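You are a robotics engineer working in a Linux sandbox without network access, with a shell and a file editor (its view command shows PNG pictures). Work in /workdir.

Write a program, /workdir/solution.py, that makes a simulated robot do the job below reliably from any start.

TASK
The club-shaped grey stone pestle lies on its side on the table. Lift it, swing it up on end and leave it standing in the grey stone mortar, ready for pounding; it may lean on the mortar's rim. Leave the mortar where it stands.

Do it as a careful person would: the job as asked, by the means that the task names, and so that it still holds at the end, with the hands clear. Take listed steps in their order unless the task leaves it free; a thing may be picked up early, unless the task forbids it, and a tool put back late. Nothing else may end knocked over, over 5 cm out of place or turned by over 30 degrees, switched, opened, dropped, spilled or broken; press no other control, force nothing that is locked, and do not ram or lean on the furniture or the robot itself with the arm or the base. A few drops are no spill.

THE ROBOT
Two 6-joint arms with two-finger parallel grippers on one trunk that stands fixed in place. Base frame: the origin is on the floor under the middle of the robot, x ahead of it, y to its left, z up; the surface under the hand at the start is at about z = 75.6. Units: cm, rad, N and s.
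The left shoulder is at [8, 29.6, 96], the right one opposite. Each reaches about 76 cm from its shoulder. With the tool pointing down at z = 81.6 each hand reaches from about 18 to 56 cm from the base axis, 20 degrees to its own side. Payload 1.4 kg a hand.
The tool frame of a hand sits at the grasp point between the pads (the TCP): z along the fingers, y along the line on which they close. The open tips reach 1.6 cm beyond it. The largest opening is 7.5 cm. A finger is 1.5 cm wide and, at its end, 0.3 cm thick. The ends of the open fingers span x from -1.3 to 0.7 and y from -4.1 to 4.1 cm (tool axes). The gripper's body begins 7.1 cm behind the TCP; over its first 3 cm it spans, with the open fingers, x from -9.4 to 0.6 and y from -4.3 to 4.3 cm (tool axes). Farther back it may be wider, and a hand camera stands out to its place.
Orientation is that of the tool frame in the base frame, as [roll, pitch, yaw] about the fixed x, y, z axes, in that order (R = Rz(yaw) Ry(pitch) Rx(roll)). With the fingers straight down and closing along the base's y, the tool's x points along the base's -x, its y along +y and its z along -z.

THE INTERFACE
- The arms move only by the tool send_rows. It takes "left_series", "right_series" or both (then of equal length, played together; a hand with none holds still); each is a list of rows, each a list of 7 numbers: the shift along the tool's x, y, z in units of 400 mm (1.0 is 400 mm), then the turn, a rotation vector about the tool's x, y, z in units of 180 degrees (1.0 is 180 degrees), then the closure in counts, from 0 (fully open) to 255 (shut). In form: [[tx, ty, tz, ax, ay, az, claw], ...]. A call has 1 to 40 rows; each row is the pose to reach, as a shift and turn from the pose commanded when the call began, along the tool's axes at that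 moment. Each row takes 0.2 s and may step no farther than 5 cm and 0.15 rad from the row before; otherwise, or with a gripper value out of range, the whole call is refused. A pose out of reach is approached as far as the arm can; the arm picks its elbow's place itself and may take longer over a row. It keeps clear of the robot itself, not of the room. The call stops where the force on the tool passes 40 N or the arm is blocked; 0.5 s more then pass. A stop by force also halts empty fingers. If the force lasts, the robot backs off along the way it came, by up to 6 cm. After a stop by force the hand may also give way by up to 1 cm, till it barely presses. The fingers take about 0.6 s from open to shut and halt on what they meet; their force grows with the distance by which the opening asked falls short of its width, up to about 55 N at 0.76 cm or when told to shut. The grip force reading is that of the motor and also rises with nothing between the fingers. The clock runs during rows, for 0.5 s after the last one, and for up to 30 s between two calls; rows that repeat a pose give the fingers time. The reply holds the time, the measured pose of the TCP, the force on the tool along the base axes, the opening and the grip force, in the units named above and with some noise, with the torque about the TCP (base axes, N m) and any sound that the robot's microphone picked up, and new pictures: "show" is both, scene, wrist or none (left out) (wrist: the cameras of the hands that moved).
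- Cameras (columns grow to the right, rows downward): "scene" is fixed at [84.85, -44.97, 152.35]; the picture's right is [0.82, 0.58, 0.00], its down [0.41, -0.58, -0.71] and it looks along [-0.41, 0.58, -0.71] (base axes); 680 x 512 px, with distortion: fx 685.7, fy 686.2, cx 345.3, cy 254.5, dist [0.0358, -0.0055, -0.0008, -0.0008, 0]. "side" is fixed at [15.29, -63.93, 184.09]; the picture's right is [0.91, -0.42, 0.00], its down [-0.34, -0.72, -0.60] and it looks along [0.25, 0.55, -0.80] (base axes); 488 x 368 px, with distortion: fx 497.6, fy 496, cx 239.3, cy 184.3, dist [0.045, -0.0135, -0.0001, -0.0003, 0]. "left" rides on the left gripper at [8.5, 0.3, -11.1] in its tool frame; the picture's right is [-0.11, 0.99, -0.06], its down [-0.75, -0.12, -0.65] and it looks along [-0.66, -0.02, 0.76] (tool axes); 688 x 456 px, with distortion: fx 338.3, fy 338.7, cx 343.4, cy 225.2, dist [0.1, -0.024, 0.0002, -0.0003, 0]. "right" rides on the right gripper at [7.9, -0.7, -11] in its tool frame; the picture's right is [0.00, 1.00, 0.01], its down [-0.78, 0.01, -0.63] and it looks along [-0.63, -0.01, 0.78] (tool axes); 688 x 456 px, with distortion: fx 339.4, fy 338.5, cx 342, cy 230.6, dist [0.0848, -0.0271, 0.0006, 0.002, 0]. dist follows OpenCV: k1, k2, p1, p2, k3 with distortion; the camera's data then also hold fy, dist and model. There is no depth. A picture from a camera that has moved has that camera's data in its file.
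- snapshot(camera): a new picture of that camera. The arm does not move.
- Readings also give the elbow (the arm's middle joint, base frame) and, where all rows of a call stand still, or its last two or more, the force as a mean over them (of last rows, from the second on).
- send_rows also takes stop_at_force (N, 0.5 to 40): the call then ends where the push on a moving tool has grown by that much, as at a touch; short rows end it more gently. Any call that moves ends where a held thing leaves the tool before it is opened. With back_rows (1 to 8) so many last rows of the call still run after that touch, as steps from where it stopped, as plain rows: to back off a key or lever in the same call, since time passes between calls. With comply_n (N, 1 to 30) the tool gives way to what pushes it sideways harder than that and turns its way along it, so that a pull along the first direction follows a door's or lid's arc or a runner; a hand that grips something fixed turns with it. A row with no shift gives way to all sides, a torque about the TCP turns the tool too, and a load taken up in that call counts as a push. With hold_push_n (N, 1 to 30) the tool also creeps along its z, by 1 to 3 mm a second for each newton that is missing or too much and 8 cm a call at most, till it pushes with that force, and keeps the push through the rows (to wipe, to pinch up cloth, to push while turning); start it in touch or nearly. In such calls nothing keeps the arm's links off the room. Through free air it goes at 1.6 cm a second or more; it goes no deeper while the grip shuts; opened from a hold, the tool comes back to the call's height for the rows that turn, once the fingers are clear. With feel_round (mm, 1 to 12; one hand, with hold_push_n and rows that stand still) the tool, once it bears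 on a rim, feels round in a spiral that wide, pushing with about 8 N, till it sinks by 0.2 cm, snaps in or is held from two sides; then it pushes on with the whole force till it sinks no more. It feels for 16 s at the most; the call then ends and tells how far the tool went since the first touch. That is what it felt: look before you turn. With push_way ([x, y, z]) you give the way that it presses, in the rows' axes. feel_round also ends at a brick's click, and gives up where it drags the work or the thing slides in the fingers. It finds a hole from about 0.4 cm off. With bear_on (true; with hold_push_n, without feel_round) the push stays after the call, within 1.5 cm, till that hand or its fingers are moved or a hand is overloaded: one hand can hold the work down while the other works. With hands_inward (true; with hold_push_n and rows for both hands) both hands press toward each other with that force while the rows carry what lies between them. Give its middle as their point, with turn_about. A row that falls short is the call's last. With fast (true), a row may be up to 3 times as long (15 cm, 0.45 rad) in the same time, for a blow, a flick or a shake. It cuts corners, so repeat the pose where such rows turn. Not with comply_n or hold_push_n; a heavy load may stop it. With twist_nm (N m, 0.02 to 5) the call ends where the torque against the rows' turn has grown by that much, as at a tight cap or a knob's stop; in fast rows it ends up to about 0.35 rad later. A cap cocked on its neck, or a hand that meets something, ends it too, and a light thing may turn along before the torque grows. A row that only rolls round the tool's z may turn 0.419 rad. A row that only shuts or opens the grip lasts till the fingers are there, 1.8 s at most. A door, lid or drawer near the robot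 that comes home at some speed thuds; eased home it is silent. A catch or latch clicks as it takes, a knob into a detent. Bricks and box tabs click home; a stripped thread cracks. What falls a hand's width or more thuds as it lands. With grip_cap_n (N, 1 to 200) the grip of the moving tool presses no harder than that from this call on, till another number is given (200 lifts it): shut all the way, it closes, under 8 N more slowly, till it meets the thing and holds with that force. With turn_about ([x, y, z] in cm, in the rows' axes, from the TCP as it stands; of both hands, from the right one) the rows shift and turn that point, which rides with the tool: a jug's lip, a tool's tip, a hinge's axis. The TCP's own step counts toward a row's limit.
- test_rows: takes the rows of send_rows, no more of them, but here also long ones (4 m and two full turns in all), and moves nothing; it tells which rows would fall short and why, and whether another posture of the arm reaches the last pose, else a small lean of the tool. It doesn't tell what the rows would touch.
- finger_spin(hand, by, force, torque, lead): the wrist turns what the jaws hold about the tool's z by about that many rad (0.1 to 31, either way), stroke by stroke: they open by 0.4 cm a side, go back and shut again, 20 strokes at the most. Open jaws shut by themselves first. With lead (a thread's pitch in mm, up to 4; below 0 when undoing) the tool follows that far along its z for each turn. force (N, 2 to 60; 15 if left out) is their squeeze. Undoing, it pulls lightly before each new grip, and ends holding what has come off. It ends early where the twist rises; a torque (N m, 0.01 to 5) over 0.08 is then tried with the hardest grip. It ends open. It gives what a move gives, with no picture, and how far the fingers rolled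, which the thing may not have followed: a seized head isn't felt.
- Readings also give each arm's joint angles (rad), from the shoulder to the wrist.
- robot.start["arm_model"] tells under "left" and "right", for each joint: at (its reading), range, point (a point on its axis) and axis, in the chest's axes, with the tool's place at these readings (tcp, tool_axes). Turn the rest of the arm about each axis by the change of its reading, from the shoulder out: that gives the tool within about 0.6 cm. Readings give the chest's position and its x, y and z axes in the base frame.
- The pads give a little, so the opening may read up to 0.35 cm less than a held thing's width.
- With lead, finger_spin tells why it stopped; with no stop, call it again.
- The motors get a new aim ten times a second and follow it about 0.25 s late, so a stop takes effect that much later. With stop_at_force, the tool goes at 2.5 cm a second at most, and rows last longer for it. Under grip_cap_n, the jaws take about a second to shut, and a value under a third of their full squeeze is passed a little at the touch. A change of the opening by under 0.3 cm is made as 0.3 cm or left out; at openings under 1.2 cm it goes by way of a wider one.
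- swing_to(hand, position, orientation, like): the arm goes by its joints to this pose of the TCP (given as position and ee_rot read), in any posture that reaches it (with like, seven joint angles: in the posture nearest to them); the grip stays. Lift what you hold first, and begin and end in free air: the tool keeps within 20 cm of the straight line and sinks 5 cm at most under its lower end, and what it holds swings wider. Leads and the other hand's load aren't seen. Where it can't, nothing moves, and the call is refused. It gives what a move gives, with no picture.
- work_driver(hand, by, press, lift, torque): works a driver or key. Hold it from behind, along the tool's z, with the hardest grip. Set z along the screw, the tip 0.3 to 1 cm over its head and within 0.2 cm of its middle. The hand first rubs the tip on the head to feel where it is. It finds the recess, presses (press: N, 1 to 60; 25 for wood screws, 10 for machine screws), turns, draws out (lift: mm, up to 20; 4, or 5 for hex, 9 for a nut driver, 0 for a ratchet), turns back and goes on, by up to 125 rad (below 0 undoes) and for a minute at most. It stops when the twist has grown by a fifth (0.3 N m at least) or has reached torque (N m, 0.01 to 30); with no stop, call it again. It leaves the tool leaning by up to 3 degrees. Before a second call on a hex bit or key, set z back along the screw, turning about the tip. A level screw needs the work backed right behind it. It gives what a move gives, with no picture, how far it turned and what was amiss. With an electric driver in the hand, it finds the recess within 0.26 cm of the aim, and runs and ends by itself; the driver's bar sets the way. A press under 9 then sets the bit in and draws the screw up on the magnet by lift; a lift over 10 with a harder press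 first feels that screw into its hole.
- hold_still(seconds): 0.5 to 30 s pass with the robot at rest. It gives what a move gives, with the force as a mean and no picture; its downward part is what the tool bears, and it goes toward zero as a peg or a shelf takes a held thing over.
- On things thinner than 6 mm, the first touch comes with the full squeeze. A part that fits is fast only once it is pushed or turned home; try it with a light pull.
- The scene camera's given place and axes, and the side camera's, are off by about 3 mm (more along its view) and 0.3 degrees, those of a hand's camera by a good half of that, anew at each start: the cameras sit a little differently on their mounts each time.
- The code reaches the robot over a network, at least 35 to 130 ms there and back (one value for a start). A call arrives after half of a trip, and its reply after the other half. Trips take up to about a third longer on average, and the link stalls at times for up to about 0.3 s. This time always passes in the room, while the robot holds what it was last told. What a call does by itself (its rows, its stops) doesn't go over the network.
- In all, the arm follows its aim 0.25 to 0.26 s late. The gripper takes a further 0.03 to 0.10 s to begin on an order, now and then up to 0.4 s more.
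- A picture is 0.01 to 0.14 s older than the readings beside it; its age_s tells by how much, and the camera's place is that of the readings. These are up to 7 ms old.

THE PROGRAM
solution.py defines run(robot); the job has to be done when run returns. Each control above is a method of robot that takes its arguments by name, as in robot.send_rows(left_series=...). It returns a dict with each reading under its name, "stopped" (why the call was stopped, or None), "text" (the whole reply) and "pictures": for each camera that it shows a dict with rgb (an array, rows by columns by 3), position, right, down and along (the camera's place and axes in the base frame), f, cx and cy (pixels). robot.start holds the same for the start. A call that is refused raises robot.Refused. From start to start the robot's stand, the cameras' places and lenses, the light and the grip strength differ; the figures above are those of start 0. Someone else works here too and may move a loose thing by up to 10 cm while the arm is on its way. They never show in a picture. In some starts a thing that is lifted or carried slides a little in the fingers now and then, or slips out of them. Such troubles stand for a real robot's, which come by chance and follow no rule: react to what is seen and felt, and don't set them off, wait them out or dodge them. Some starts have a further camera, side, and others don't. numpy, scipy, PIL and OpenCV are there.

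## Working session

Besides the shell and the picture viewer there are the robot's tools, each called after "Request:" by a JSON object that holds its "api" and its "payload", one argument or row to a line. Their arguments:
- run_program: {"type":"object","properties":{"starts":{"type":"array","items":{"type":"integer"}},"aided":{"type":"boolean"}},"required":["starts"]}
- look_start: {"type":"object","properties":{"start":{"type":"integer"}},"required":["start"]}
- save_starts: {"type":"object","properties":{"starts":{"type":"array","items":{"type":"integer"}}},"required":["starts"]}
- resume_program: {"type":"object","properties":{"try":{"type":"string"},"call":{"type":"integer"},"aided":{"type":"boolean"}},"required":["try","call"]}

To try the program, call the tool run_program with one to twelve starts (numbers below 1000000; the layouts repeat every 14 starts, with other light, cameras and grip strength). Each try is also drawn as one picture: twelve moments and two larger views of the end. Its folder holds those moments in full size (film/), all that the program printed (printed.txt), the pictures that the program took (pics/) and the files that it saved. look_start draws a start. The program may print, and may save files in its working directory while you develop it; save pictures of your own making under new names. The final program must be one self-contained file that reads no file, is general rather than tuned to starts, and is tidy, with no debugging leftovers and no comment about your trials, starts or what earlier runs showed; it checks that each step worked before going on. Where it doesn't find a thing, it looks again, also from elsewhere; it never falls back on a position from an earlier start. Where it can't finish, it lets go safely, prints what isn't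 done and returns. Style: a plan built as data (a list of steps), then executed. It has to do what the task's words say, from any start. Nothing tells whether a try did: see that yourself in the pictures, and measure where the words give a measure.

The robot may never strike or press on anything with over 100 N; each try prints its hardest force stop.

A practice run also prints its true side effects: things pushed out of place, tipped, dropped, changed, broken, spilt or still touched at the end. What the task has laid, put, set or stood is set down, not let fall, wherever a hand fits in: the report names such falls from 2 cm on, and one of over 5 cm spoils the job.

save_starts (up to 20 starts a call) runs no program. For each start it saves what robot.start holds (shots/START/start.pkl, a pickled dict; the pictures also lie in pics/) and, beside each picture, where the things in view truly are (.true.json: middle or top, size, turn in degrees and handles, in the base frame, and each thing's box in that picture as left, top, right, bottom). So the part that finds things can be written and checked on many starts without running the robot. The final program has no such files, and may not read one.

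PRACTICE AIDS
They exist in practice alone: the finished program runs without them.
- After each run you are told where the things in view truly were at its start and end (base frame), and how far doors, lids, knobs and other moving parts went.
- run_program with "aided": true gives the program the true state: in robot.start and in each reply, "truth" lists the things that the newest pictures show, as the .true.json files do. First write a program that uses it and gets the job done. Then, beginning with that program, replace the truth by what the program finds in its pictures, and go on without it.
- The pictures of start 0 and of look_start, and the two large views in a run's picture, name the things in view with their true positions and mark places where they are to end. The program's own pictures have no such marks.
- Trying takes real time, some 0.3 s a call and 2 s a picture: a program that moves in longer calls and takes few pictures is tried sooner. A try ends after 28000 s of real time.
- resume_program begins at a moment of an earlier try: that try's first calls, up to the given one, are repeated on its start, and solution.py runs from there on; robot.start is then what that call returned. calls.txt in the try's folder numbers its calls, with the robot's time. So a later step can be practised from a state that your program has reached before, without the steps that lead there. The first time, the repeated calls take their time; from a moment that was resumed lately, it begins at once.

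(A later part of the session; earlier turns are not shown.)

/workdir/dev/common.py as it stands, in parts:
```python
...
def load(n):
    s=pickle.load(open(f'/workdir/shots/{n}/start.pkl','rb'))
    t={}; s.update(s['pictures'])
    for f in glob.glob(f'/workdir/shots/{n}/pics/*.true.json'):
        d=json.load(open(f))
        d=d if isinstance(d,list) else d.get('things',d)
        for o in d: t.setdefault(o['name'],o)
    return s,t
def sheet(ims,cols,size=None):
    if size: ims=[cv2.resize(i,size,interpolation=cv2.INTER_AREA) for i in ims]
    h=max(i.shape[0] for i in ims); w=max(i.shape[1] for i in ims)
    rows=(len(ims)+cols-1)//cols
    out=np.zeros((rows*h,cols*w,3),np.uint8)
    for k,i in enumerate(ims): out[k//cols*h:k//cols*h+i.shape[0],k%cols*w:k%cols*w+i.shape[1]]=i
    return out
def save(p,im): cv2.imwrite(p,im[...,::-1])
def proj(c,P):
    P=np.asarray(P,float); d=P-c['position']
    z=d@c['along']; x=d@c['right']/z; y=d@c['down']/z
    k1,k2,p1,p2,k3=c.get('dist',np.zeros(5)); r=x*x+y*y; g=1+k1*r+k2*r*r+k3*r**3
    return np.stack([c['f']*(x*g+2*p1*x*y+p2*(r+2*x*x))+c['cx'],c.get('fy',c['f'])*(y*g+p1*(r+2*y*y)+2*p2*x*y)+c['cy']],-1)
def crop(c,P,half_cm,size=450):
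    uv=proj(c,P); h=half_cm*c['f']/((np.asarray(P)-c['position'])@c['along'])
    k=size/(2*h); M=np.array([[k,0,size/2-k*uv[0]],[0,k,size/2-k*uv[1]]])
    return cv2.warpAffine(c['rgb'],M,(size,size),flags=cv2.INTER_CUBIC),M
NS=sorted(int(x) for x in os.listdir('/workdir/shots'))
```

```bash
cd /workdir/dev; cat > p0_head.py <<'E'
"""Stand the pestle in the mortar, head down and leaning lightly on the rim.

The pestle is held by its handle, with the fingers slanting toward its head, so that the hand stays
above the mortar once the pestle is on end. Where that grip is out of reach, the pestle is first laid
down nearer. Each plan is a list of steps; after a step that fails, the robot looks again and plans anew.

Lengths are in cm and angles in rad. The pose of a thing is a vector of seven numbers: a point on its
axis (the pestle's middle, the mortar's foot), the axis (head to handle, foot to rim) and its relative
size. The pose of a tool is a 4 x 4 matrix. Most functions also take stacks of poses.
"""
import itertools

import cv2
import numpy as np
from scipy.spatial.transform import Rotation

UP = np.array([0.0, 0.0, 1.0])
HANDS = ("left", "right")
FIXED_CAMERAS = ("scene", "side")
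NOMINAL_TABLE = 76.0
WORK_AREA = ((18.0, 90.0), (-55.0, 55.0))

# The pestle: places along its axis from the middle, the radius there, and the depth of its rounded ends.
PESTLE_ALONG = np.array([-5.9, -4.25, -2.25, 0.0, 2.25, 4.25, 6.35])
PESTLE_RADIUS = np.array([1.95, 1.92, 1.72, 1.5, 1.37, 1.4, 1.5])
PESTLE_ENDS = np.array([1.85, 1.4])
HEAD, BALANCE, HANDLE = -5.9, -1.2, 3.8

# The mortar: rim and foot are rings (radius, height, half thickness); the outer wall is radius by height.
RIM = np.array([6.1, 7.9, 0.85])
FOOT = np.array([4.5, 0.8, 0.8])
WALL_HEIGHT = np.array([3.0, 4.5, 6.0, 7.5])
WALL_RADIUS = np.array([5.2, 6.1, 6.6, 6.9])
MORTAR_FLOOR = 2.35

FULL_OPENING = 7.5


# ---------------------------------------------------------------- geometry

def dot(a, b):
    return np.einsum("...i,...i->...", a, b)


def length(vector):
    return np.sqrt(dot(vector, vector))


def unit(vector):
    return vector / np.maximum(length(vector), 1e-9)[..., None]


def across(vector, axis):
    """The part of a vector that is square to a unit axis."""
    return vector - dot(vector, axis)[..., None] * axis


def heading(angle):
    return np.stack([np.cos(angle), np.sin(angle), np.zeros_like(angle)], -1)


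def angle_between(a, b):
    return np.arccos(np.clip(dot(unit(a), unit(b)), -1.0, 1.0))


def grid(*values):
    """All combinations of the values, as one flat array for each argument."""
    return [column.ravel() for column in np.meshgrid(*values, indexing="ij")]


def thing_pose(point, axis, size):
    point, axis = np.broadcast_arrays(point, axis)
    return np.concatenate([point, axis, np.full(point.shape[:-1] + (1,), size)], -1)


def parts(thing):
    """Point, axis and size of a thing, shaped to combine with a list of points."""
    return thing[..., None, :3], unit(thing[..., None, 3:6]), thing[..., None, 6:]


def tool_pose(position, axes):
    pose = np.zeros(np.broadcast_shapes(np.shape(position)[:-1], axes.shape[:-2]) + (4, 4))
    pose[..., :3, :3], pose[..., :3, 3], pose[..., 3, 3] = axes, position, 1.0
    return pose


def shifted(pose, shift):
    return tool_pose(pose[..., :3, 3] + shift, pose[..., :3, :3])


def transformed(pose, points):
    return points @ np.swapaxes(pose[..., :3, :3], -1, -2) + pose[..., None, :3, 3]


def carried(pose, thing):
    """The pose of a thing that is given in the axes of a tool."""
    return thing_pose(transformed(pose, thing[None, :3])[..., 0, :], pose[..., :3, :3] @ thing[3:6], thing[6])


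def turn_between(start, end):
    """The rotation vector from one tool pose to another, in the axes of the first."""
    return Rotation.from_matrix(start[:3, :3].T @ end[:3, :3]).as_rotvec()


def blend(start, end, shares):
    """Tool poses on the straight way from start to end."""
    turns = Rotation.from_rotvec(np.outer(shares, turn_between(start, end))).as_matrix()
    return tool_pose(start[:3, 3] + np.outer(shares, end[:3, 3] - start[:3, 3]), start[:3, :3] @ turns)


E
cat > p1_shapes.py <<'E'
# ---------------------------------------------------------------- the two things

def pestle_outline(pestle, eye):
    """Points on the pestle's outline as seen from eye, and the surface normals there."""
    middle, axis, size = parts(pestle)
    shaft, arc = np.linspace(PESTLE_ALONG[0], PESTLE_ALONG[-1], 14), np.linspace(0, np.pi, 9)[1:-1]
    along = np.r_[shaft, shaft, np.repeat(shaft[[0, -1]], len(arc))][:, None]
    around = np.r_[np.repeat([0, np.pi], len(shaft)), -arc, arc][:, None]
    radius = np.interp(along, PESTLE_ALONG, PESTLE_RADIUS) * size
    centre = middle + along * size * axis
    sight = unit(centre - eye)
    side = unit(np.cross(axis, sight))
    ahead = np.cross(sight, side)
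    end_on = dot(sight, axis)[..., None] ** 2
    depth = np.sqrt((np.where(along < 0, *PESTLE_ENDS) * size) ** 2 * (1 - end_on) + radius ** 2 * end_on)
    points = centre + radius * np.cos(around) * side + depth * np.sin(around) * ahead
    return points, unit(depth * np.cos(around) * side + radius * np.sin(around) * ahead)


def mortar_outline(mortar, eye):
    """Points on the edges of the mortar's rim, foot and wall as seen from eye, and the normals there."""
    foot, axis, size = parts(mortar)
    near = unit(across(eye - foot, axis))
    side = np.cross(axis, near)
    whole, front = np.linspace(-np.pi, np.pi, 40, endpoint=False), np.linspace(-1.2, 1.2, 12)
    points, normals = [], []
    for (radius, height, thickness), angles, outward in (
            (RIM, whole[abs(whole) > 1.2], 1), (RIM, whole, -1), (FOOT, front, 1)):
        radial = np.cos(angles)[:, None] * near + np.sin(angles)[:, None] * side
        centre = foot + size * (radius * radial + height * axis)
        normals.append(outward * unit(np.cross(centre - eye, np.cross(axis, radial))))
        points.append(centre + size * thickness * normals[-1])
    height, radius = size * WALL_HEIGHT[:, None], size * WALL_RADIUS[:, None]
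    flare = np.gradient(WALL_RADIUS, WALL_HEIGHT)[:, None]
    eye_height, eye_distance = dot(eye - foot, axis)[..., None], dot(eye - foot, near)[..., None]
    cosine = np.clip((radius + flare * (eye_height - height)) / (eye_distance + 1e-6), -0.95, 0.95)
    for way in (-1, 1):
        radial = cosine * near + way * np.sqrt(1 - cosine ** 2) * side
        points.append(foot + radius * radial + height * axis)
        normals.append(unit(radial - flare * axis))
    return np.concatenate(points, -2), np.concatenate(normals, -2)


def hidden_by_mortar(mortar, points, eye):
    points, eye = (points - mortar[:3]) / mortar[6], (eye - mortar[:3]) / mortar[6]
    inside = length(points[..., :2]) < RIM[0]
    hidden = np.zeros(inside.shape, bool)
    for height, radius in zip(WALL_HEIGHT + RIM[2], WALL_RADIUS):
        share = (height - points[..., 2]) / np.maximum(eye[2] - points[..., 2], 1e-3)
        passing = length(points[..., :2] + share[..., None] * (eye - points)[..., :2])
        hidden |= (share > 0) & np.where(inside, passing > RIM[0] - RIM[2], passing < radius)
    return hidden


def lying_pestle(x, y, yaw, table, size):
    """The pose of a pestle that rests on both of its ends."""
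    head, handle = PESTLE_RADIUS[[0, -1]]
    middle = np.stack([x, y, np.full(np.shape(x), table + size * (head + handle) / 2)], -1)
    return thing_pose(middle, unit(heading(yaw) + UP * (handle - head) / np.ptp(PESTLE_ALONG)), size)


E
cat > p2_vision.py <<'E'
# ---------------------------------------------------------------- seeing

def blurred(image, sigma):
    return cv2.GaussianBlur(image, (0, 0), sigma)


def sample(image, pixels):
    """Values of an image at any array of pixel places; zero outside it."""
    flat = np.clip(pixels, -9, 9999).astype(np.float32).reshape(-1, pixels.shape[-2], 2)
    return cv2.remap(image, flat, None, cv2.INTER_LINEAR).reshape(pixels.shape[:-1] + image.shape[2:])


class View:
    """A picture with its camera, its edges, and the part of it that the robot doesn't cover."""

    def __init__(self, picture, robot_hulls=(), grain=1.0):
        self.eye = np.array(picture["position"], float)
        self.axes = np.array([picture[name] for name in ("right", "down", "along")], float)
        self.focal = np.array([picture["f"], picture.get("fy", picture["f"])])
        self.centre = np.array([picture["cx"], picture["cy"]])
        self.distortion = picture.get("dist", np.zeros(5))
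        red, green, blue = np.moveaxis(np.log(blurred(np.float32(picture["rgb"]), grain) + 25), -1, 0)
        self.colour = np.dstack([(red + green + blue) / 3, red - blue, green - (red + blue) / 2])
        self.free = np.ones(red.shape, np.float32)
        for hull in robot_hulls:
            hull = hull[(hull - self.eye) @ self.axes[2] > 1.0]
            if len(hull) > 2:
                cv2.fillConvexPoly(self.free, cv2.convexHull(np.int32(self.project(hull))), 0)
        self.free = cv2.erode(self.free, np.ones((5, 5)))
        dx, dy = (cv2.Sobel(self.colour, -1, *order, scale=1 / 8) for order in ((1, 0), (0, 1)))
        self.contrast = np.sqrt(dot(dx, dx) + dot(dy, dy)) + 1e-6
        surround = blurred(self.contrast, 4 * grain) + 0.5 * self.contrast + 0.01 / grain
        doubled_angle = np.dstack([dot(dx, dx) - dot(dy, dy), 2 * dot(dx, dy)])
        self.edges = doubled_angle * (self.free / (self.contrast * surround))[..., None]
        self.spread_edges = {}

    def project(self, points):
        local = (points - self.eye) @ self.axes.T
        x, y = (local[..., i] / np.maximum(local[..., 2], 0.1) for i in (0, 1))
        k1, k2, p1, p2, k3 = self.distortion
        r2 = np.minimum(x * x + y * y, 2.0)
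        gain = 1 + r2 * (k1 + r2 * (k2 + r2 * k3)) + 2 * np.clip(p1 * y + p2 * x, -0.01, 0.01)
        return np.stack([x * gain + p2 * r2, y * gain + p1 * r2], -1) * self.focal + self.centre

    def support(self, points, normals, spread):
        """How well each outline point lies on an edge of its direction, give or take spread pixels."""
        if spread not in self.spread_edges:
            ridges = blurred(self.edges, spread) - blurred(self.edges, 2 * spread + 6)
            self.spread_edges[spread] = ridges * np.float32(np.hypot(1, spread / 2)) * self.free[..., None]
        pixels = self.project(points)
        nx, ny = np.moveaxis(unit(self.project(points + 0.1 * normals) - pixels), -1, 0)
        edge = sample(self.spread_edges[spread], pixels)
        return edge[..., 0] * (nx * nx - ny * ny) + edge[..., 1] * 2 * nx * ny


class Match:
    """Compares poses of one shape with a set of views."""

    def __init__(self, outline, views, mortar=None):
        self.outline, self.views, self.mortar = outline, views, mortar

    def per_point(self, poses, view, spread):
        points, normals = self.outline(poses, view.eye)
        shown = True if self.mortar is None else ~hidden_by_mortar(self.mortar, points, view.eye)
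        return points, shown, view.support(points, normals, spread) * shown

    def score(self, poses, spread):
        return sum(self.per_point(poses, view, spread)[2].mean(-1) for view in self.views)

    def quality(self, pose):
        """The mean support of the outline where it can be seen; low if little of it can."""
        total = seen = 0.0
        for view in self.views:
            points, shown, support = self.per_point(pose, view, 1.0)
            total += support.mean()
            seen += (sample(view.free, view.project(points)) * shown).mean()
        return total / max(seen, 0.4)

    def refine(self, guess, freedom, spreads=(4.0, 2.0, 1.0), count=200):
        """The best pose near a guess. Each row of freedom is one likely deviation from it."""
        random = np.random.default_rng(0)
        mean, scatter = np.zeros(len(freedom)), np.eye(len(freedom))
        for spread in np.repeat(spreads, 5):
            tried = random.multivariate_normal(mean, scatter, count)
            value = self.score(guess + tried @ freedom, spread) - 0.004 * dot(tried, tried)
            best = tried[np.argsort(-value)[:count // 7]]
            scatter = 0.25 * scatter + 0.75 * (best - mean).T @ (best - mean) / len(best)
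            mean = best.mean(0)
        pose = guess + mean @ freedom
        return thing_pose(pose[:3], unit(pose[3:6]), pose[6])

    def search(self, poses, freedom, spread=3.0, keep=8):
        """The best few distinct poses out of many, refined, the best first."""
        value = np.concatenate([self.score(poses[i:i + 1000], spread) for i in range(0, len(poses), 1000)])
        found = []
        while len(found) < keep and np.isfinite(value).any():
            best = poses[np.argmax(value)]
            found.append(self.refine(best, freedom, (spread, 1.0), 100))
            value[(length(poses[:, :3] - best[:3]) < 3.0) & (dot(poses[:, 3:6], best[3:6]) > 0.9)] = -np.inf
        return sorted(found, key=lambda pose: -self.score(pose, 1.0))


def freedom(shift=0.0, rise=0.0, turn=0.0, tip=0.0, size=0.0):
    """Likely deviations of a thing's pose; shift and turn are level, rise and tip are vertical."""
    spread = np.array([shift, shift, rise, turn, turn, tip, size])
    return np.diag(spread)[spread > 0]


E
cat > mk.sh <<'E'
cd /workdir/dev; cat p[0-9]_*.py > sol.py
E
sh mk.sh; cat > t_vis.py <<'E'
from common import *; from sol import *; import time,sys
from multiprocessing import Pool
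cv2.setNumThreads(1)
def one(n):
    s,t=load(n); out=''
    T=t['stone mortar']['foot_top_z'][0]; o=t['pestle']
    for cam in ('scene','side'):
        t0=time.time()
        v=View(s[cam]); M=Match(mortar_outline,[v])
        x,y=grid(*[np.arange(*a,1.0) for a in WORK_AREA])
        f=M.search(thing_pose(np.stack([x,y,0*x+T],1),UP,1.0),freedom(shift=.7,size=.03),keep=3)
        m=f[0]; t1=time.time()
        P=Match(pestle_outline,[v],m)
        x,y,a=grid(*[np.arange(*a,1.25) for a in WORK_AREA],np.arange(24)*np.pi/12)
        g=P.search(lying_pestle(x,y,a,T,1.0),freedom(shift=.8,turn=.12,size=.03))
        p=g[0]; e=np.degrees(angle_between(p[3:6]*[1,1,0],heading(np.radians(o['yaw']+90))))
        oth=[k for k in g if length(k[:2]-o['centre'][:2])>8]
        flip=[k for k in g if length(k[:2]-p[:2])<3 and k[3:6]@p[3:6]<0]
        out+=f"| {cam} M {length(m[:2]-t['stone mortar']['centre'][:2]):.1f} s{m[6]:.2f} q{M.quality(m):.2f}/{M.quality(f[1]):.2f} P {length(p[:2]-o['centre'][:2]):.1f} {e:3.0f} s{p[6]:.2f} q{P.score(p,1.):.2f}/{P.score(flip[0],1.) if flip else 0:.2f}/{P.score(oth[0],1.) if oth else 0:.2f} "
    return f'{n:6d}'+out+f'{t1-t0:.1f} {time.time()-t1:.1f}'
with Pool(2) as p:
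    for r in p.imap(one,NS[:16]): print(r)
E
export OMP_NUM_THREADS=1 OPENBLAS_NUM_THREADS=1; time python3 t_vis.py
```

```text
     0| scene M 0.3 s1.01 q0.28/0.13 P 41.6 144 s1.00 q0.37/0.00/0.37 | side M 0.7 s1.04 q0.38/0.26 P 42.7  85 s1.04 q0.45/0.37/0.45 0.2 1.5
     1| scene M 0.4 s1.03 q0.29/0.15 P 58.7   2 s1.11 q0.47/0.38/0.47 | side M 0.6 s1.03 q0.29/0.21 P 39.7 165 s1.04 q0.35/0.00/0.35 0.2 1.4
     2| scene M 0.2 s1.02 q0.42/0.20 P 0.3   1 s0.99 q0.59/0.38/0.38 | side M 1.2 s1.04 q0.38/0.28 P 36.6 158 s1.01 q0.44/0.00/0.44 0.2 1.5
     3| scene M 0.3 s1.02 q0.40/0.40 P 0.2   0 s1.00 q0.67/0.41/0.43 | side M 0.8 s1.04 q0.43/0.21 P 0.7   0 s1.01 q0.67/0.44/0.48 0.2 1.5
     4| scene M 1.1 s1.03 q0.29/0.18 P 56.9 120 s0.94 q0.47/0.47/0.47 | side M 0.7 s1.04 q0.51/0.50 P 0.5   0 s1.01 q0.62/0.44/0.49 0.2 1.5
     5| scene M 0.8 s1.03 q0.44/0.23 P 0.6   1 s0.99 q0.67/0.45/0.44 | side M 0.5 s1.03 q0.39/0.15 P 0.4   0 s1.01 q0.71/0.44/0.47 0.2 1.5
     6| scene M 0.3 s1.02 q0.31/0.18 P 0.1   1 s0.96 q0.52/0.30/0.48 | side M 0.6 s1.03 q0.40/0.28 P 53.6   1 s1.05 q0.37/0.00/0.37 0.2 1.6
     7| scene M 0.3 s1.02 q0.37/0.14 P 0.2   0 s1.01 q0.67/0.41/0.45 | side M 0.5 s1.04 q0.35/0.22 P 34.0  36 s0.97 q0.43/0.39/0.43 0.2 1.7
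     8| scene M 0.1 s1.02 q0.31/0.18 P 62.8  93 s0.97 q0.49/0.00/0.49 | side M 2.3 s1.01 q0.30/0.21 P 36.1  23 s1.01 q0.43/0.00/0.43 0.2 1.6
     9| scene M 0.1 s1.02 q0.31/0.15 P 50.0  53 s0.98 q0.41/0.00/0.41 | side M 0.2 s1.03 q0.37/0.27 P 63.5 179 s1.06 q0.45/0.00/0.45 0.2 1.6
    10| scene M 0.9 s1.02 q0.37/0.19 P 1.1   0 s0.94 q0.50/0.00/0.45 | side M 0.7 s1.04 q0.31/0.23 P 38.3  88 s1.05 q0.48/0.00/0.48 0.2 1.6
    11| scene M 0.8 s0.97 q0.25/0.17 P 42.6  72 s0.97 q0.37/0.00/0.37 | side M 0.4 s1.02 q0.42/0.21 P 0.4   0 s0.99 q0.68/0.40/0.48 0.2 1.6
    12| scene M 0.3 s1.03 q0.35/0.16 P 0.0   0 s1.01 q0.62/0.36/0.47 | side M 0.3 s1.03 q0.33/0.14 P 51.3   0 s0.91 q0.39/0.30/0.39 0.2 1.6
    13| scene M 0.4 s1.03 q0.32/0.19 P 0.4   1 s1.01 q0.69/0.36/0.42 | side M 0.3 s1.03 q0.33/0.33 P 42.9 149 s1.01 q0.40/0.40/0.40 0.2 1.6
    14| scene M 0.4 s1.03 q0.41/0.18 P 42.0 149 s0.90 q0.44/0.39/0.44 | side M 0.6 s1.04 q0.37/0.19 P 49.4  28 s1.04 q0.47/0.46/0.47 0.2 1.5
    15| scene M 0.3 s1.02 q0.28/0.21 P 34.1  91 s1.00 q0.35/0.35/0.35 | side M 0.2 s1.03 q0.35/0.14 P 45.6   3 s0.92 q0.45/0.36/0.45 0.2 1.5
real	0m28.177s
user	0m54.864s
sys	0m0.248s
```

```bash
cd /workdir/dev; cat >> common.py <<'E'
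def draw(im,M,uv,col=(255,0,0),r=1):
    for p in uv@M[:,:2].T+M[:,2]: cv2.circle(im,(int(round(p[0])),int(round(p[1]))),r,col,-1)
def truth_poses(t):
    import sol
    T=t['stone mortar']['foot_top_z'][0]; o=t['pestle']; a=np.radians(o['yaw']+90); b=np.radians(o['tilt'])
    return np.r_[t['stone mortar']['centre'][:2],T,0,0,1,1.],np.r_[o['centre'],np.cos(a)*np.sin(b),np.sin(a)*np.sin(b),np.cos(b),1.]
E
cat > t_edge.py <<'E'
from common import *; from sol import *
ims=[]
for n,cam in [(0,'scene'),(1,'scene'),(11,'scene'),(15,'scene'),(8,'side'),(13,'side')]:
    s,t=load(n); m,p=truth_poses(t); v=View(s[cam])
    m=Match(mortar_outline,[v]).refine(m,freedom(shift=.7,size=.03)); P=Match(pestle_outline,[v],m); p=P.refine(p,freedom(shift=.7,turn=.02,size=.03))
    print(n,cam,P.score(p,1.),P.score(p,3.))
    c=(m[:3]+p[:3])/2+[0,0,3]; im,M=crop(s[cam],c,16)
    for o,k in ((mortar_outline,m),(pestle_outline,p)): draw(im,M,v.project(o(k,v.eye)[0]))
    e=np.clip(length(v.edges)*200,0,255).astype(np.uint8); ims+=[im,crop({**s[cam],'rgb':np.dstack([e]*3)},c,16)[0]]
save('a.png',sheet(ims,4))
E
python3 t_edge.py
```

```text
0 scene 0.4181320387700399 0.3334817714296416
1 scene 0.39222742012038403 0.3866306401201735
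11 scene 0.2706216187189472 0.3902372328946682
15 scene 0.2655824063743693 0.36117446024275796
8 side 0.2981633887896148 0.4694532422848952
13 side 0.3871666305701377 0.34740525452694127
```

View /workdir/dev/a.png

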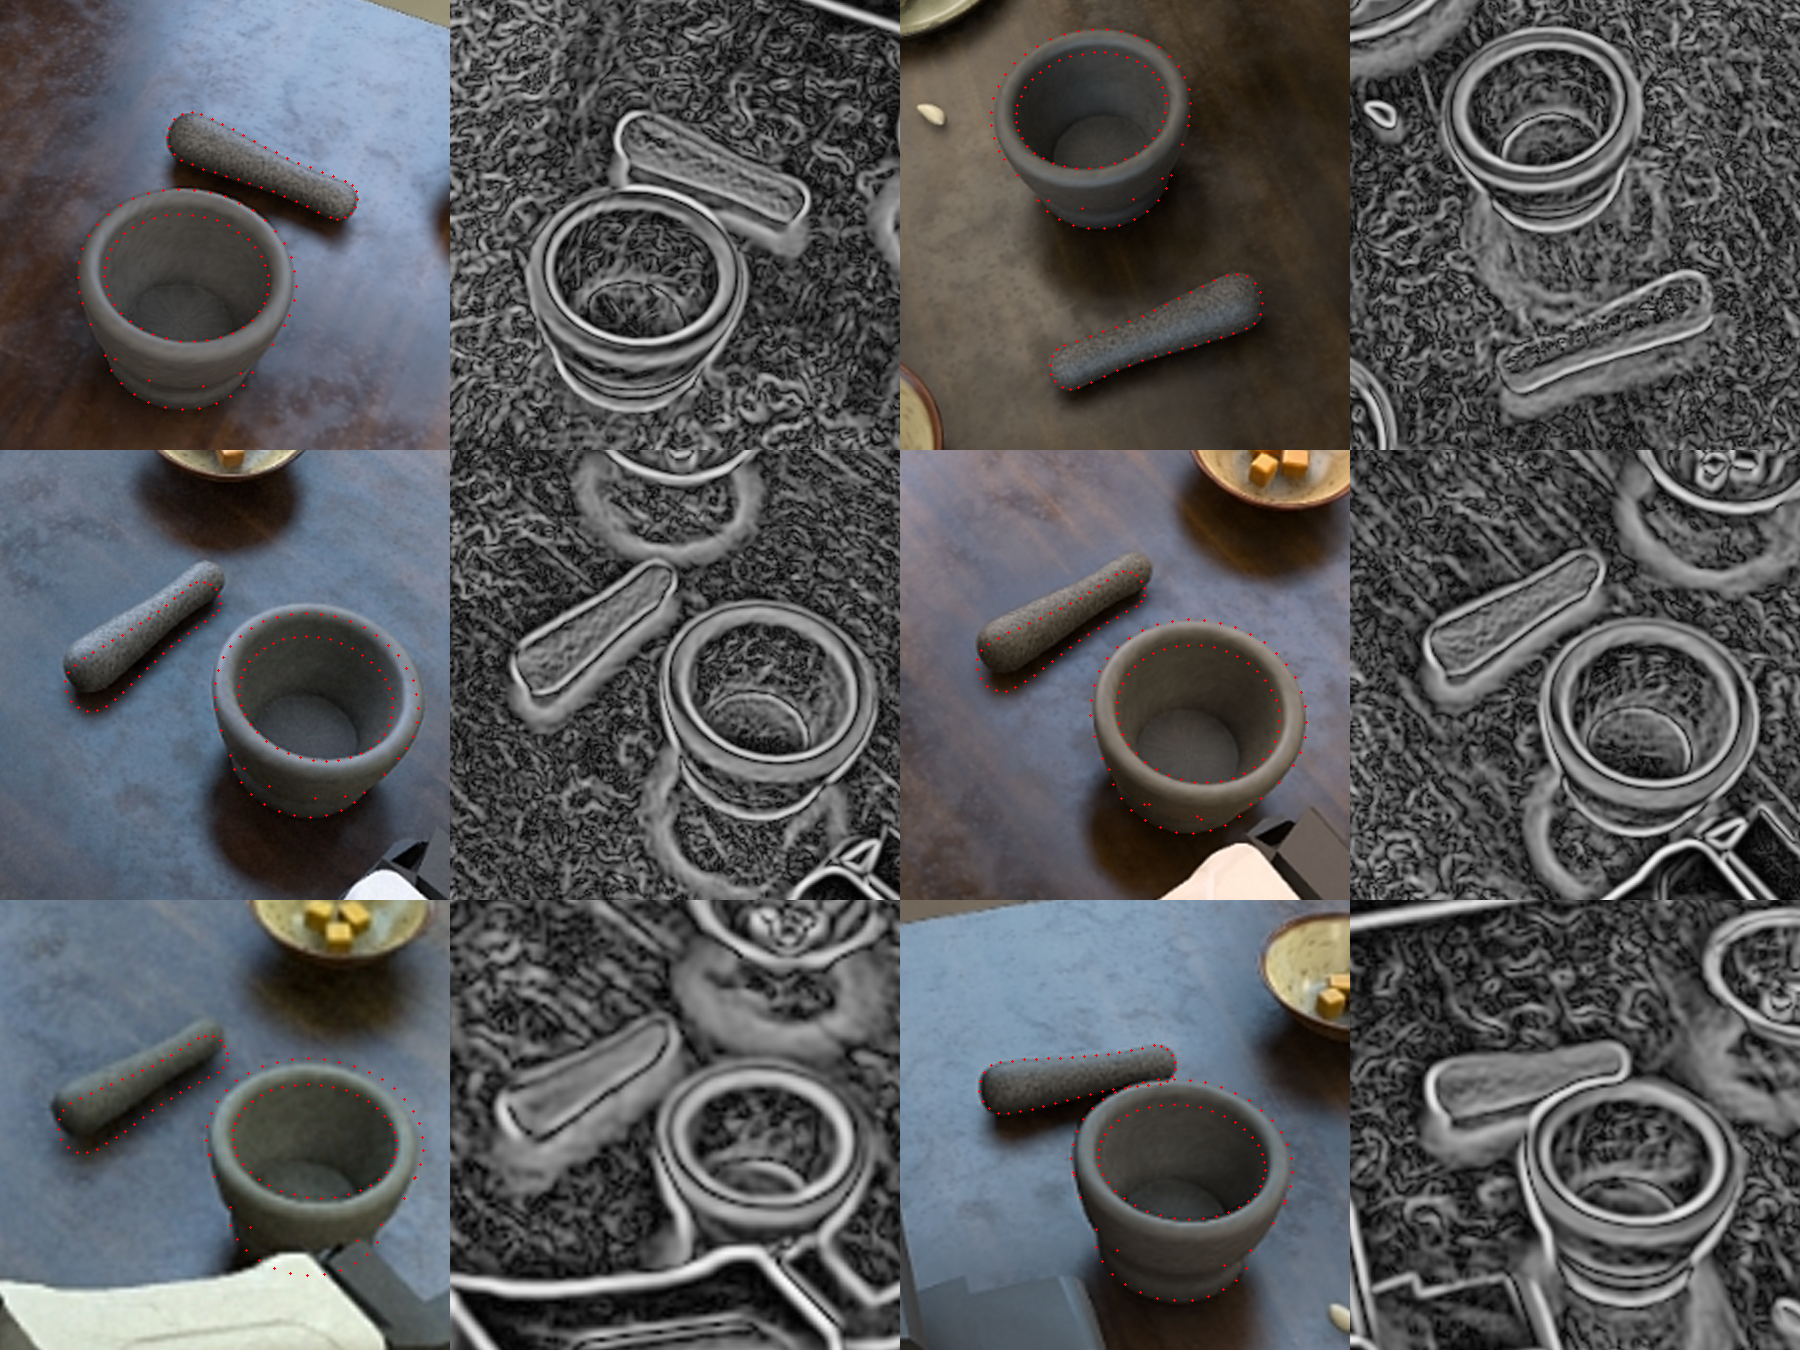

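```bash
cd /workdir/dev; python3 - <<'E'
s=open('p2_vision.py').read()
a=s.index("        dx, dy = (cv2.Sobel"); b=s.index("        self.spread_edges = {}")
s=s[:a]+"        self.edges = sharp_edges(self.colour, grain) * self.free[..., None]\n"+s[b:]
s=s.replace('''class View:''','''def sharp_edges(colour, grain):
    """Edge strength and direction (as a doubled angle), without the soft edges of shadows and reflections."""
    dx, dy = (cv2.Sobel(colour, -1, *order, scale=grain / 8) for order in ((1, 0), (0, 1)))
    contrast = np.sqrt(dot(dx, dx) + dot(dy, dy))
    doubled = np.arctan2(2 * dot(dx, dy), dot(dx, dx) - dot(dy, dy))
    pixels = np.dstack(np.indices(contrast.shape)[::-1])
    step = TUNE['step'] * grain * heading(doubled / 2)[..., :2]
    peak = np.maximum(contrast - (sample(contrast, pixels + step) + sample(contrast, pixels - step)) / 2, 0)
    strength = peak / (0.5 * peak + TUNE['sur'] * blurred(peak, 4 * grain) + TUNE['eps'])
    return strength[..., None] * heading(doubled)[..., :2]


TUNE = dict(step=2.5, sur=1.0, eps=0.005, off=25, chroma=1.0, blur=1.0)


class View:''').replace("grain) + 25)","grain * TUNE['blur']) + TUNE['off'])").replace("sharp_edges(self.colour, grain)","sharp_edges(self.colour * np.float32([1, TUNE['chroma'], TUNE['chroma']]), grain)")
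open('p2_vision.py','w').write(s)
E
cat > p3_arm.py <<'E'
# ---------------------------------------------------------------- the arms

def box(xs, ys, zs):
    return np.stack(grid(xs, ys, zs), -1).astype(float)


def hand_hulls(opening):
    """Corner points of the two fingers and the gripper's body, in tool axes."""
    finger = np.r_[box([-1.2, 0.7], [0, 0.3], [1.6]), box([-3.0, 0.9], [0, 3.0], [-5.5])] + [0, opening / 2, 0]
    return [finger, finger * [1, -1, 1], box([-9.4, 0.6], [-5.0, 5.0], [-6.0, -10.0])]


class Kinematics:
    """Joint angles of one arm for tool poses, with the measures taken from the robot's arm model."""

    JOINTS = [0, 1, 3, 4, 5, 6]

    def __init__(self, model, chest):
        points, axes = np.array(model["point"]) + chest, np.array(model["axis"])
        pose = tool_pose(np.array(model["tcp"]) + chest, np.array(model["tool_axes"]).T)
        wrist = points[6] + axes[6] * dot(points[5] - points[6], axes[6])
        self.base = np.r_[points[0, :2], points[1, 2]]
        self.wrist = (wrist - pose[:3, 3]) @ pose[:3, :3]
        self.links = length(np.diff([self.base, points[1], points[3], points[4], wrist], axis=0))
        angles = self.solve(pose)[0]
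        hinge = np.cross(UP, heading(angles[0]))
        own_axes = [UP, hinge, hinge, hinge, np.cross(wrist - points[4], hinge), pose[:3, 2]]
        signs = np.sign(dot(axes[self.JOINTS], np.array(own_axes)))
        travel = np.array(model["range"])[self.JOINTS].T - np.array(model["at"])[self.JOINTS]
        self.limits = np.sort(angles + signs * travel, axis=0)

    def solve(self, pose):
        """The six angles, the reach that is left, and the places of shoulder, elbow, forearm's end and wrist."""
        offset, upper, fore, last = self.links
        wrist = pose[..., :3, 3] + pose[..., :3, :3] @ self.wrist
        yaw = np.arctan2(wrist[..., 1] - self.base[1], wrist[..., 0] - self.base[0])
        out, x, z = heading(yaw), pose[..., :3, 0], pose[..., :3, 2]
        hinge = np.cross(UP, out)
        link = unit(across(z, hinge))
        shoulder, end = self.base + offset * out, wrist - last * link
        span = length(end - shoulder)
        dip, pitch = (np.arctan2(-v[..., 2], dot(v, out)) for v in (end - shoulder, link))
        first = dip - np.arccos(np.clip((upper ** 2 + span ** 2 - fore ** 2) / (2 * upper * span), -1, 1))
        second = dip + np.arccos(np.clip((fore ** 2 + span ** 2 - upper ** 2) / (2 * fore * span), -1, 1))
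        unrolled = np.cross(hinge, link)
        roll = np.arctan2(dot(x, np.cross(z, unrolled)), dot(x, unrolled))
        sideways = np.arcsin(np.clip(dot(z, hinge), -1, 1))
        elbow = shoulder + upper * (np.cos(first)[..., None] * out - np.sin(first)[..., None] * UP)
        angles = np.stack([yaw, first, second - first, pitch - second, sideways, roll], -1)
        return angles, upper + fore - span, np.stack([shoulder, elbow, end, wrist], -2)

    def spare(self, pose):
        """How far a pose is within reach, in cm; a tenth of a rad before a joint's stop counts as 1 cm."""
        angles, reach, _ = self.solve(pose)
        return np.minimum(reach, 10 * np.minimum(angles - self.limits[0], self.limits[1] - angles).min(-1))


E
cat >> common.py <<'E'
def hulls(s,start=None,skip=None):
    import sol; from scipy.spatial.transform import Rotation
    start=start or s; out=[]
    ball=sol.unit(sol.box(*[[-1,0,1]]*3))
    for h in ('left','right'):
        K=sol.Kinematics(start['arm_model'][h],np.array(start['chest position']))
        P=sol.tool_pose(np.array(s[h+'_position']),Rotation.from_euler('xyz',s[h+'_ee_rot']).as_matrix())
        out+=[sol.transformed(P,x) for x in sol.hand_hulls(s[h+'_gripper_width'])]
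        if h==skip: continue
        J=np.r_[K.solve(P)[2],sol.transformed(P,np.array([[-4.4,0,-10.]]))]
        out+=[np.r_[a+4.5*ball,b+4.5*ball] for a,b in zip(J,J[1:])]
        a,b=sol.transformed(P,np.array([[-4.4,0,-12.],[9,0,-12]])); out.append(np.r_[a+1.5*ball,b+2*ball])
    return out
E
sh mk.sh; cat > t_shape.py <<'E'
from common import *; import sol; from sol import *
D=[]
for n in NS:
    s,t=load(n); m,p=truth_poses(t); v=View(s['scene'],hulls(s)); D.append([v,m,p,m.copy(),p.copy()])
def refit():
    for d in D:
        v=d[0]; d[1]=Match(mortar_outline,[v]).refine(d[3],freedom(shift=.7))
        g=d[4].copy(); g[:3]+=d[1][:3]-d[3][:3]
        d[2]=Match(pestle_outline,[v],d[1]).refine(g,freedom(shift=.3,turn=.02),(2.,1.))
def tot(k): return np.mean([Match(mortar_outline,[d[0]]).score(d[1],1.) if k else Match(pestle_outline,[d[0]],d[1]).score(d[2],1.) for d in D])
for it in range(4):
    refit()
    for k,arrs in ((1,[RIM,FOOT,WALL_RADIUS]),(0,[PESTLE_RADIUS,PESTLE_ENDS,PESTLE_ALONG])):
        best=tot(k)
        for rep in range(2):
          for A in arrs:
            for i in (range(len(A)) if A is not PESTLE_ALONG else (0,6)):
                for st in (.1,-.1,.03,-.03):
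                    while True:
                        A[i]+=st
                        if A is PESTLE_ALONG: PESTLE_ENDS[min(i,1)]+=st*(1 if i==0 else -1)
                        x=tot(k)
                        if x>best: best=x
                        else:
                            A[i]-=st
                            if A is PESTLE_ALONG: PESTLE_ENDS[min(i,1)]-=st*(1 if i==0 else -1)
                            break
        print(k,round(best,3),[np.round(A,2).tolist() for A in arrs])
e=np.array([d[1][:2]-d[3][:2] for d in D]); print('mortar err',e.mean(0),e.std(0),'along view',np.mean([ (d[1][:2]-d[3][:2])@unit(d[3][:2]-d[0].eye[:2]) for d in D]))
e=np.array([d[2][:2]-d[4][:2]-d[1][:2]+d[3][:2] for d in D]); print('pestle rel',e.mean(0),e.std(0))
E
export OMP_NUM_THREADS=1 OPENBLAS_NUM_THREADS=1; time python3 t_shape.py
```

```text
1 0.536 [[6.3, 8.37, 0.71], [4.53, 0.68, 0.74], [5.8, 6.27, 6.67, 6.93]]
0 0.648 [[1.98, 1.92, 1.76, 1.56, 1.34, 1.4, 1.47], [1.82, 1.43], [-5.93, -4.25, -2.25, 0.0, 2.25, 4.25, 6.35]]
1 0.619 [[6.3, 8.48, 0.65], [4.59, 0.58, 0.68], [5.97, 6.27, 6.73, 6.96]]
0 0.65 [[1.98, 1.95, 1.76, 1.56, 1.34, 1.4, 1.47], [1.82, 1.43], [-5.93, -4.25, -2.25, 0.0, 2.25, 4.25, 6.35]]
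1 0.622 [[6.3, 8.48, 0.65], [4.59, 0.54, 0.68], [6.03, 6.3, 6.73, 6.96]]
0 0.65 [[1.98, 1.95, 1.76, 1.56, 1.34, 1.4, 1.47], [1.82, 1.43], [-5.93, -4.25, -2.25, 0.0, 2.25, 4.25, 6.35]]
1 0.623 [[6.3, 8.48, 0.65], [4.56, 0.48, 0.68], [6.03, 6.3, 6.73, 6.96]]
0 0.65 [[1.98, 1.95, 1.76, 1.56, 1.34, 1.4, 1.47], [1.82, 1.43], [-5.93, -4.25, -2.25, 0.0, 2.25, 4.25, 6.35]]
mortar err [-0.09822291  0.01496672] [0.45759403 0.36510901] along view 0.20690976231612054
pestle rel [-0.04929969 -0.04470116] [0.10062047 0.20469714]
real	0m24.054s
user	0m22.977s
sys	0m1.032s
```

```bash
cd /workdir/dev; python3 - <<'E'
s=open('p0_head.py').read()
s=s.replace("[1.95, 1.92, 1.72, 1.5, 1.37, 1.4, 1.5]","[1.98, 1.95, 1.76, 1.55, 1.35, 1.4, 1.47]").replace("[1.85, 1.4]","[1.85, 1.43]")
s=s.replace("[6.1, 7.9, 0.85]","[6.3, 8.45, 0.65]").replace("[4.5, 0.8, 0.8]","[4.55, 0.5, 0.7]").replace("[3.0, 4.5, 6.0, 7.5]","[4.0, 5.0, 6.2, 7.5]").replace("[5.2, 6.1, 6.6, 6.9]","[6.05, 6.45, 6.77, 6.96]")
open('p0_head.py','w').write(s)
E
sh mk.sh; cat > t_vis.py <<'E'
from common import *; import sol; from sol import *; import time,sys
from multiprocessing import Pool
cv2.setNumThreads(1)
def one(a):
    n,tune=a; sol.TUNE.update(tune)
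    s,t=load(n); out=[]; H=hulls(s); mt,pt=truth_poses(t); T=mt[2]
    for cam in ('scene','side'):
        v=View(s[cam],H); M=Match(mortar_outline,[v])
        x,y=grid(*[np.arange(*a,1.0) for a in WORK_AREA])
        f=M.search(thing_pose(np.stack([x,y,0*x+T],1),UP,1.0),freedom(shift=.7,size=.03),keep=3)
        m=M.refine(mt,freedom(shift=.7,size=.03)); mf=max([M.score(k,1.) for k in f if length(k[:2]-mt[:2])>3]+[0])
        P=Match(pestle_outline,[v],m)
        x,y,a=grid(*[np.arange(*a,1.25) for a in WORK_AREA],np.arange(24)*np.pi/12)
        g=P.search(lying_pestle(x,y,a,T,1.0),freedom(shift=.8,turn=.12,size=.03))
        good=lambda k: length(k[:2]-pt[:2])<2 and k[3:6]@pt[3:6]>.98
        out.append([n,M.score(m,1.),mf,max([P.score(k,1.) for k in g if good(k)]+[0]),max([P.score(k,1.) for k in g if not good(k)]+[0]),P.score(P.refine(pt+np.r_[m[:3]-mt[:3],0,0,0,0],freedom(shift=.3,turn=.02,size=.02),(2.,1.)),1.)])
    return out
base=dict(sol.TUNE)
np.set_printoptions(precision=2,suppress=True,linewidth=200)
with Pool(2) as p:
  for tune in eval(sys.argv[1]):
    r=np.array(p.map(one,[(n,{**base,**tune}) for n in NS[:40]]))
    print(tune)
    for c in (0,1):
        x=r[:,c]; print('   M',np.percentile(x[:,1],[0,50]),np.percentile(x[:,2],[50,100]),'P',np.percentile(x[:,5],[0,10,50]),np.percentile(x[:,4],[50,100]),'ratio',np.percentile(x[:,5]/x[:,4],[0,10,50]),'miss',x[x[:,3]<=x[:,4],0].astype(int))
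E
export OMP_NUM_THREADS=1 OPENBLAS_NUM_THREADS=1; time python3 t_vis.py "[{},{'eps':.01},{'eps':.0025},{'sur':2.},{'chroma':2.},{'blur':.7,'step':2.},{'step':1.8}]"
```

```text
{}
   M [0.45 0.63] [0.18 0.35] P [0.3  0.41 0.63] [0.43 0.55] ratio [0.89 1.08 1.5 ] miss [     0      4      9     20     23     24     26  70007 123456 800008 900009]
   M [0.34 0.57] [0.23 0.38] P [0.37 0.41 0.56] [0.46 0.55] ratio [0.69 0.95 1.29] miss [   0    2    6    7    8    9   12   14   15   19   21   22   25 1001]
{'eps': 0.01}
   M [0.42 0.59] [0.16 0.33] P [0.27 0.38 0.58] [0.41 0.51] ratio [0.75 1.12 1.55] miss [     0      4      9     20     23     24     26  70007 123456 800008 900009]
   M [0.31 0.53] [0.22 0.36] P [0.34 0.37 0.52] [0.42 0.5 ] ratio [0.67 0.92 1.28] miss [     0      2      6      7      8      9     12     14     15     19     21     22     25   1001 345678]
{'eps': 0.0025}
   M [0.47 0.66] [0.19 0.36] P [0.33 0.43 0.66] [0.45 0.59] ratio [0.92 1.07 1.48] miss [     0      4      9     20     23     24     26  70007 123456 800008 900009]
   M [0.36 0.59] [0.25 0.41] P [0.4  0.43 0.6 ] [0.47 0.58] ratio [0.7  0.96 1.28] miss [   2    6    7    8    9   12   14   15   19   21   22   25 1001]
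{'sur': 2.0}
   M [0.33 0.47] [0.13 0.26] P [0.23 0.3  0.47] [0.32 0.42] ratio [0.88 1.07 1.51] miss [     0      4      9     20     23     24     26  70007 123456 800008 900009]
   M [0.25 0.42] [0.16 0.28] P [0.27 0.31 0.43] [0.33 0.42] ratio [0.66 0.99 1.31] miss [   2    6    7    8    9   12   14   15   19   21   22   25 1001]
{'chroma': 2.0}
   M [0.44 0.64] [0.18 0.36] P [0.32 0.46 0.67] [0.44 0.56] ratio [0.82 1.17 1.54] miss [     4     20     23     24     26  70007 123456 900009]
   M [0.37 0.59] [0.23 0.38] P [0.41 0.47 0.62] [0.46 0.56] ratio [0.93 1.   1.32] miss [     2      6      7      8      9     12     15     19     21     25 345678]
{'blur': 0.7, 'step': 2.0}
   M [0.44 0.59] [0.18 0.32] P [0.27 0.42 0.59] [0.39 0.54] ratio [0.92 1.13 1.66] miss [     0      4      9     23     24     26  50005 123456 800008 900009]
   M [0.33 0.55] [0.22 0.36] P [0.36 0.42 0.54] [0.42 0.52] ratio [0.89 1.06 1.29] miss [   0    7    8    9   12   14   15   21 1001]
{'step': 1.8}
   M [0.43 0.59] [0.17 0.32] P [0.27 0.41 0.59] [0.4  0.51] ratio [0.94 1.13 1.58] miss [     0      4      9     20     23     24     26  70007 123456 800008 900009]
   M [0.33 0.53] [0.21 0.35] P [0.36 0.41 0.53] [0.42 0.51] ratio [0.81 1.   1.3 ] miss [   0    2    6    7    8    9   12   14   15   19   21   22   25 1001]
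real	8m56.518s
user	17m37.483s
sys	0m6.198s
```

```bash
cd /workdir/dev; sed -i "s/^TUNE = .*/TUNE = dict(step=2.0, sur=1.0, eps=0.005, off=25, chroma=2.0, blur=0.75)/" p2_vision.py; sh mk.sh; cat > t_col.py <<'E'
from common import *; from sol import *
np.set_printoptions(precision=2,suppress=True,linewidth=200)
R=[];ims=[];O=[]
for n in NS:
  s,t=load(n); mt,pt=truth_poses(t); H=hulls(s)
  for cam in ('scene','side'):
    v=View(s[cam],H); m=Match(mortar_outline,[v]).refine(mt,freedom(shift=.7,size=.03)); P=Match(pestle_outline,[v],m)
    p=P.refine(pt+np.r_[m[:3]-mt[:3],0,0,0,0],freedom(shift=.3,turn=.02,size=.02),(2.,1.))
    rim=m[:3]+m[6]*(RIM[0]*heading(np.arange(40)*np.pi/20)+UP*RIM[1]); ref=np.median(sample(v.colour,v.project(rim)),0)
    pts,nr=pestle_outline(p,v.eye); ins=pts-.9*nr; ok=(~hidden_by_mortar(m,ins,v.eye))&(sample(v.free,v.project(ins))>.5)
    c=sample(v.colour,v.project(ins))[ok]-ref; R.append(np.r_[np.median(c,0),c.std(0)])
    O.append(np.median(abs(sample(v.colour,v.project(pts+.9*nr))[ok]-ref),0))
    if (n,cam) in [(0,'scene'),(4,'scene'),(23,'scene'),(123456,'scene'),(7,'side'),(14,'side')]:
        d=(v.colour-ref)/[.45,.09,.04]; g=np.exp(-.5*dot(d,d))*v.free
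        im=s[cam]['rgb'].copy(); im[v.free<.5]//=2
        x,y,a=grid(*[np.arange(*a,1.25) for a in WORK_AREA],np.arange(24)*np.pi/12)
        for k in P.search(lying_pestle(x,y,a,mt[2],1.0),freedom(shift=.8,turn=.12,size=.03)): draw(im,np.eye(3)[:2],v.project(pestle_outline(k,v.eye)[0]))
        ims+=[im,np.dstack([np.uint8(g*255)]*3)]
print(np.percentile(R,[0,10,50,90,100],axis=0)); print(np.percentile(O,[0,10,50,90,100],axis=0))
save('a.png',sheet(ims,4,(480,360)))
E
python3 t_col.py
```

```text
[[-0.46 -0.08 -0.02  0.04  0.01  0.  ]
 [-0.37 -0.06 -0.01  0.08  0.03  0.  ]
 [-0.15  0.03  0.    0.21  0.06  0.01]
 [ 0.04  0.1   0.01  0.29  0.08  0.01]
 [ 0.13  0.13  0.02  0.32  0.1   0.02]]
[[0.07 0.06 0.  ]
 [0.16 0.14 0.01]
 [0.52 0.22 0.03]
 [0.88 0.42 0.05]
 [1.05 0.49 0.07]]
```

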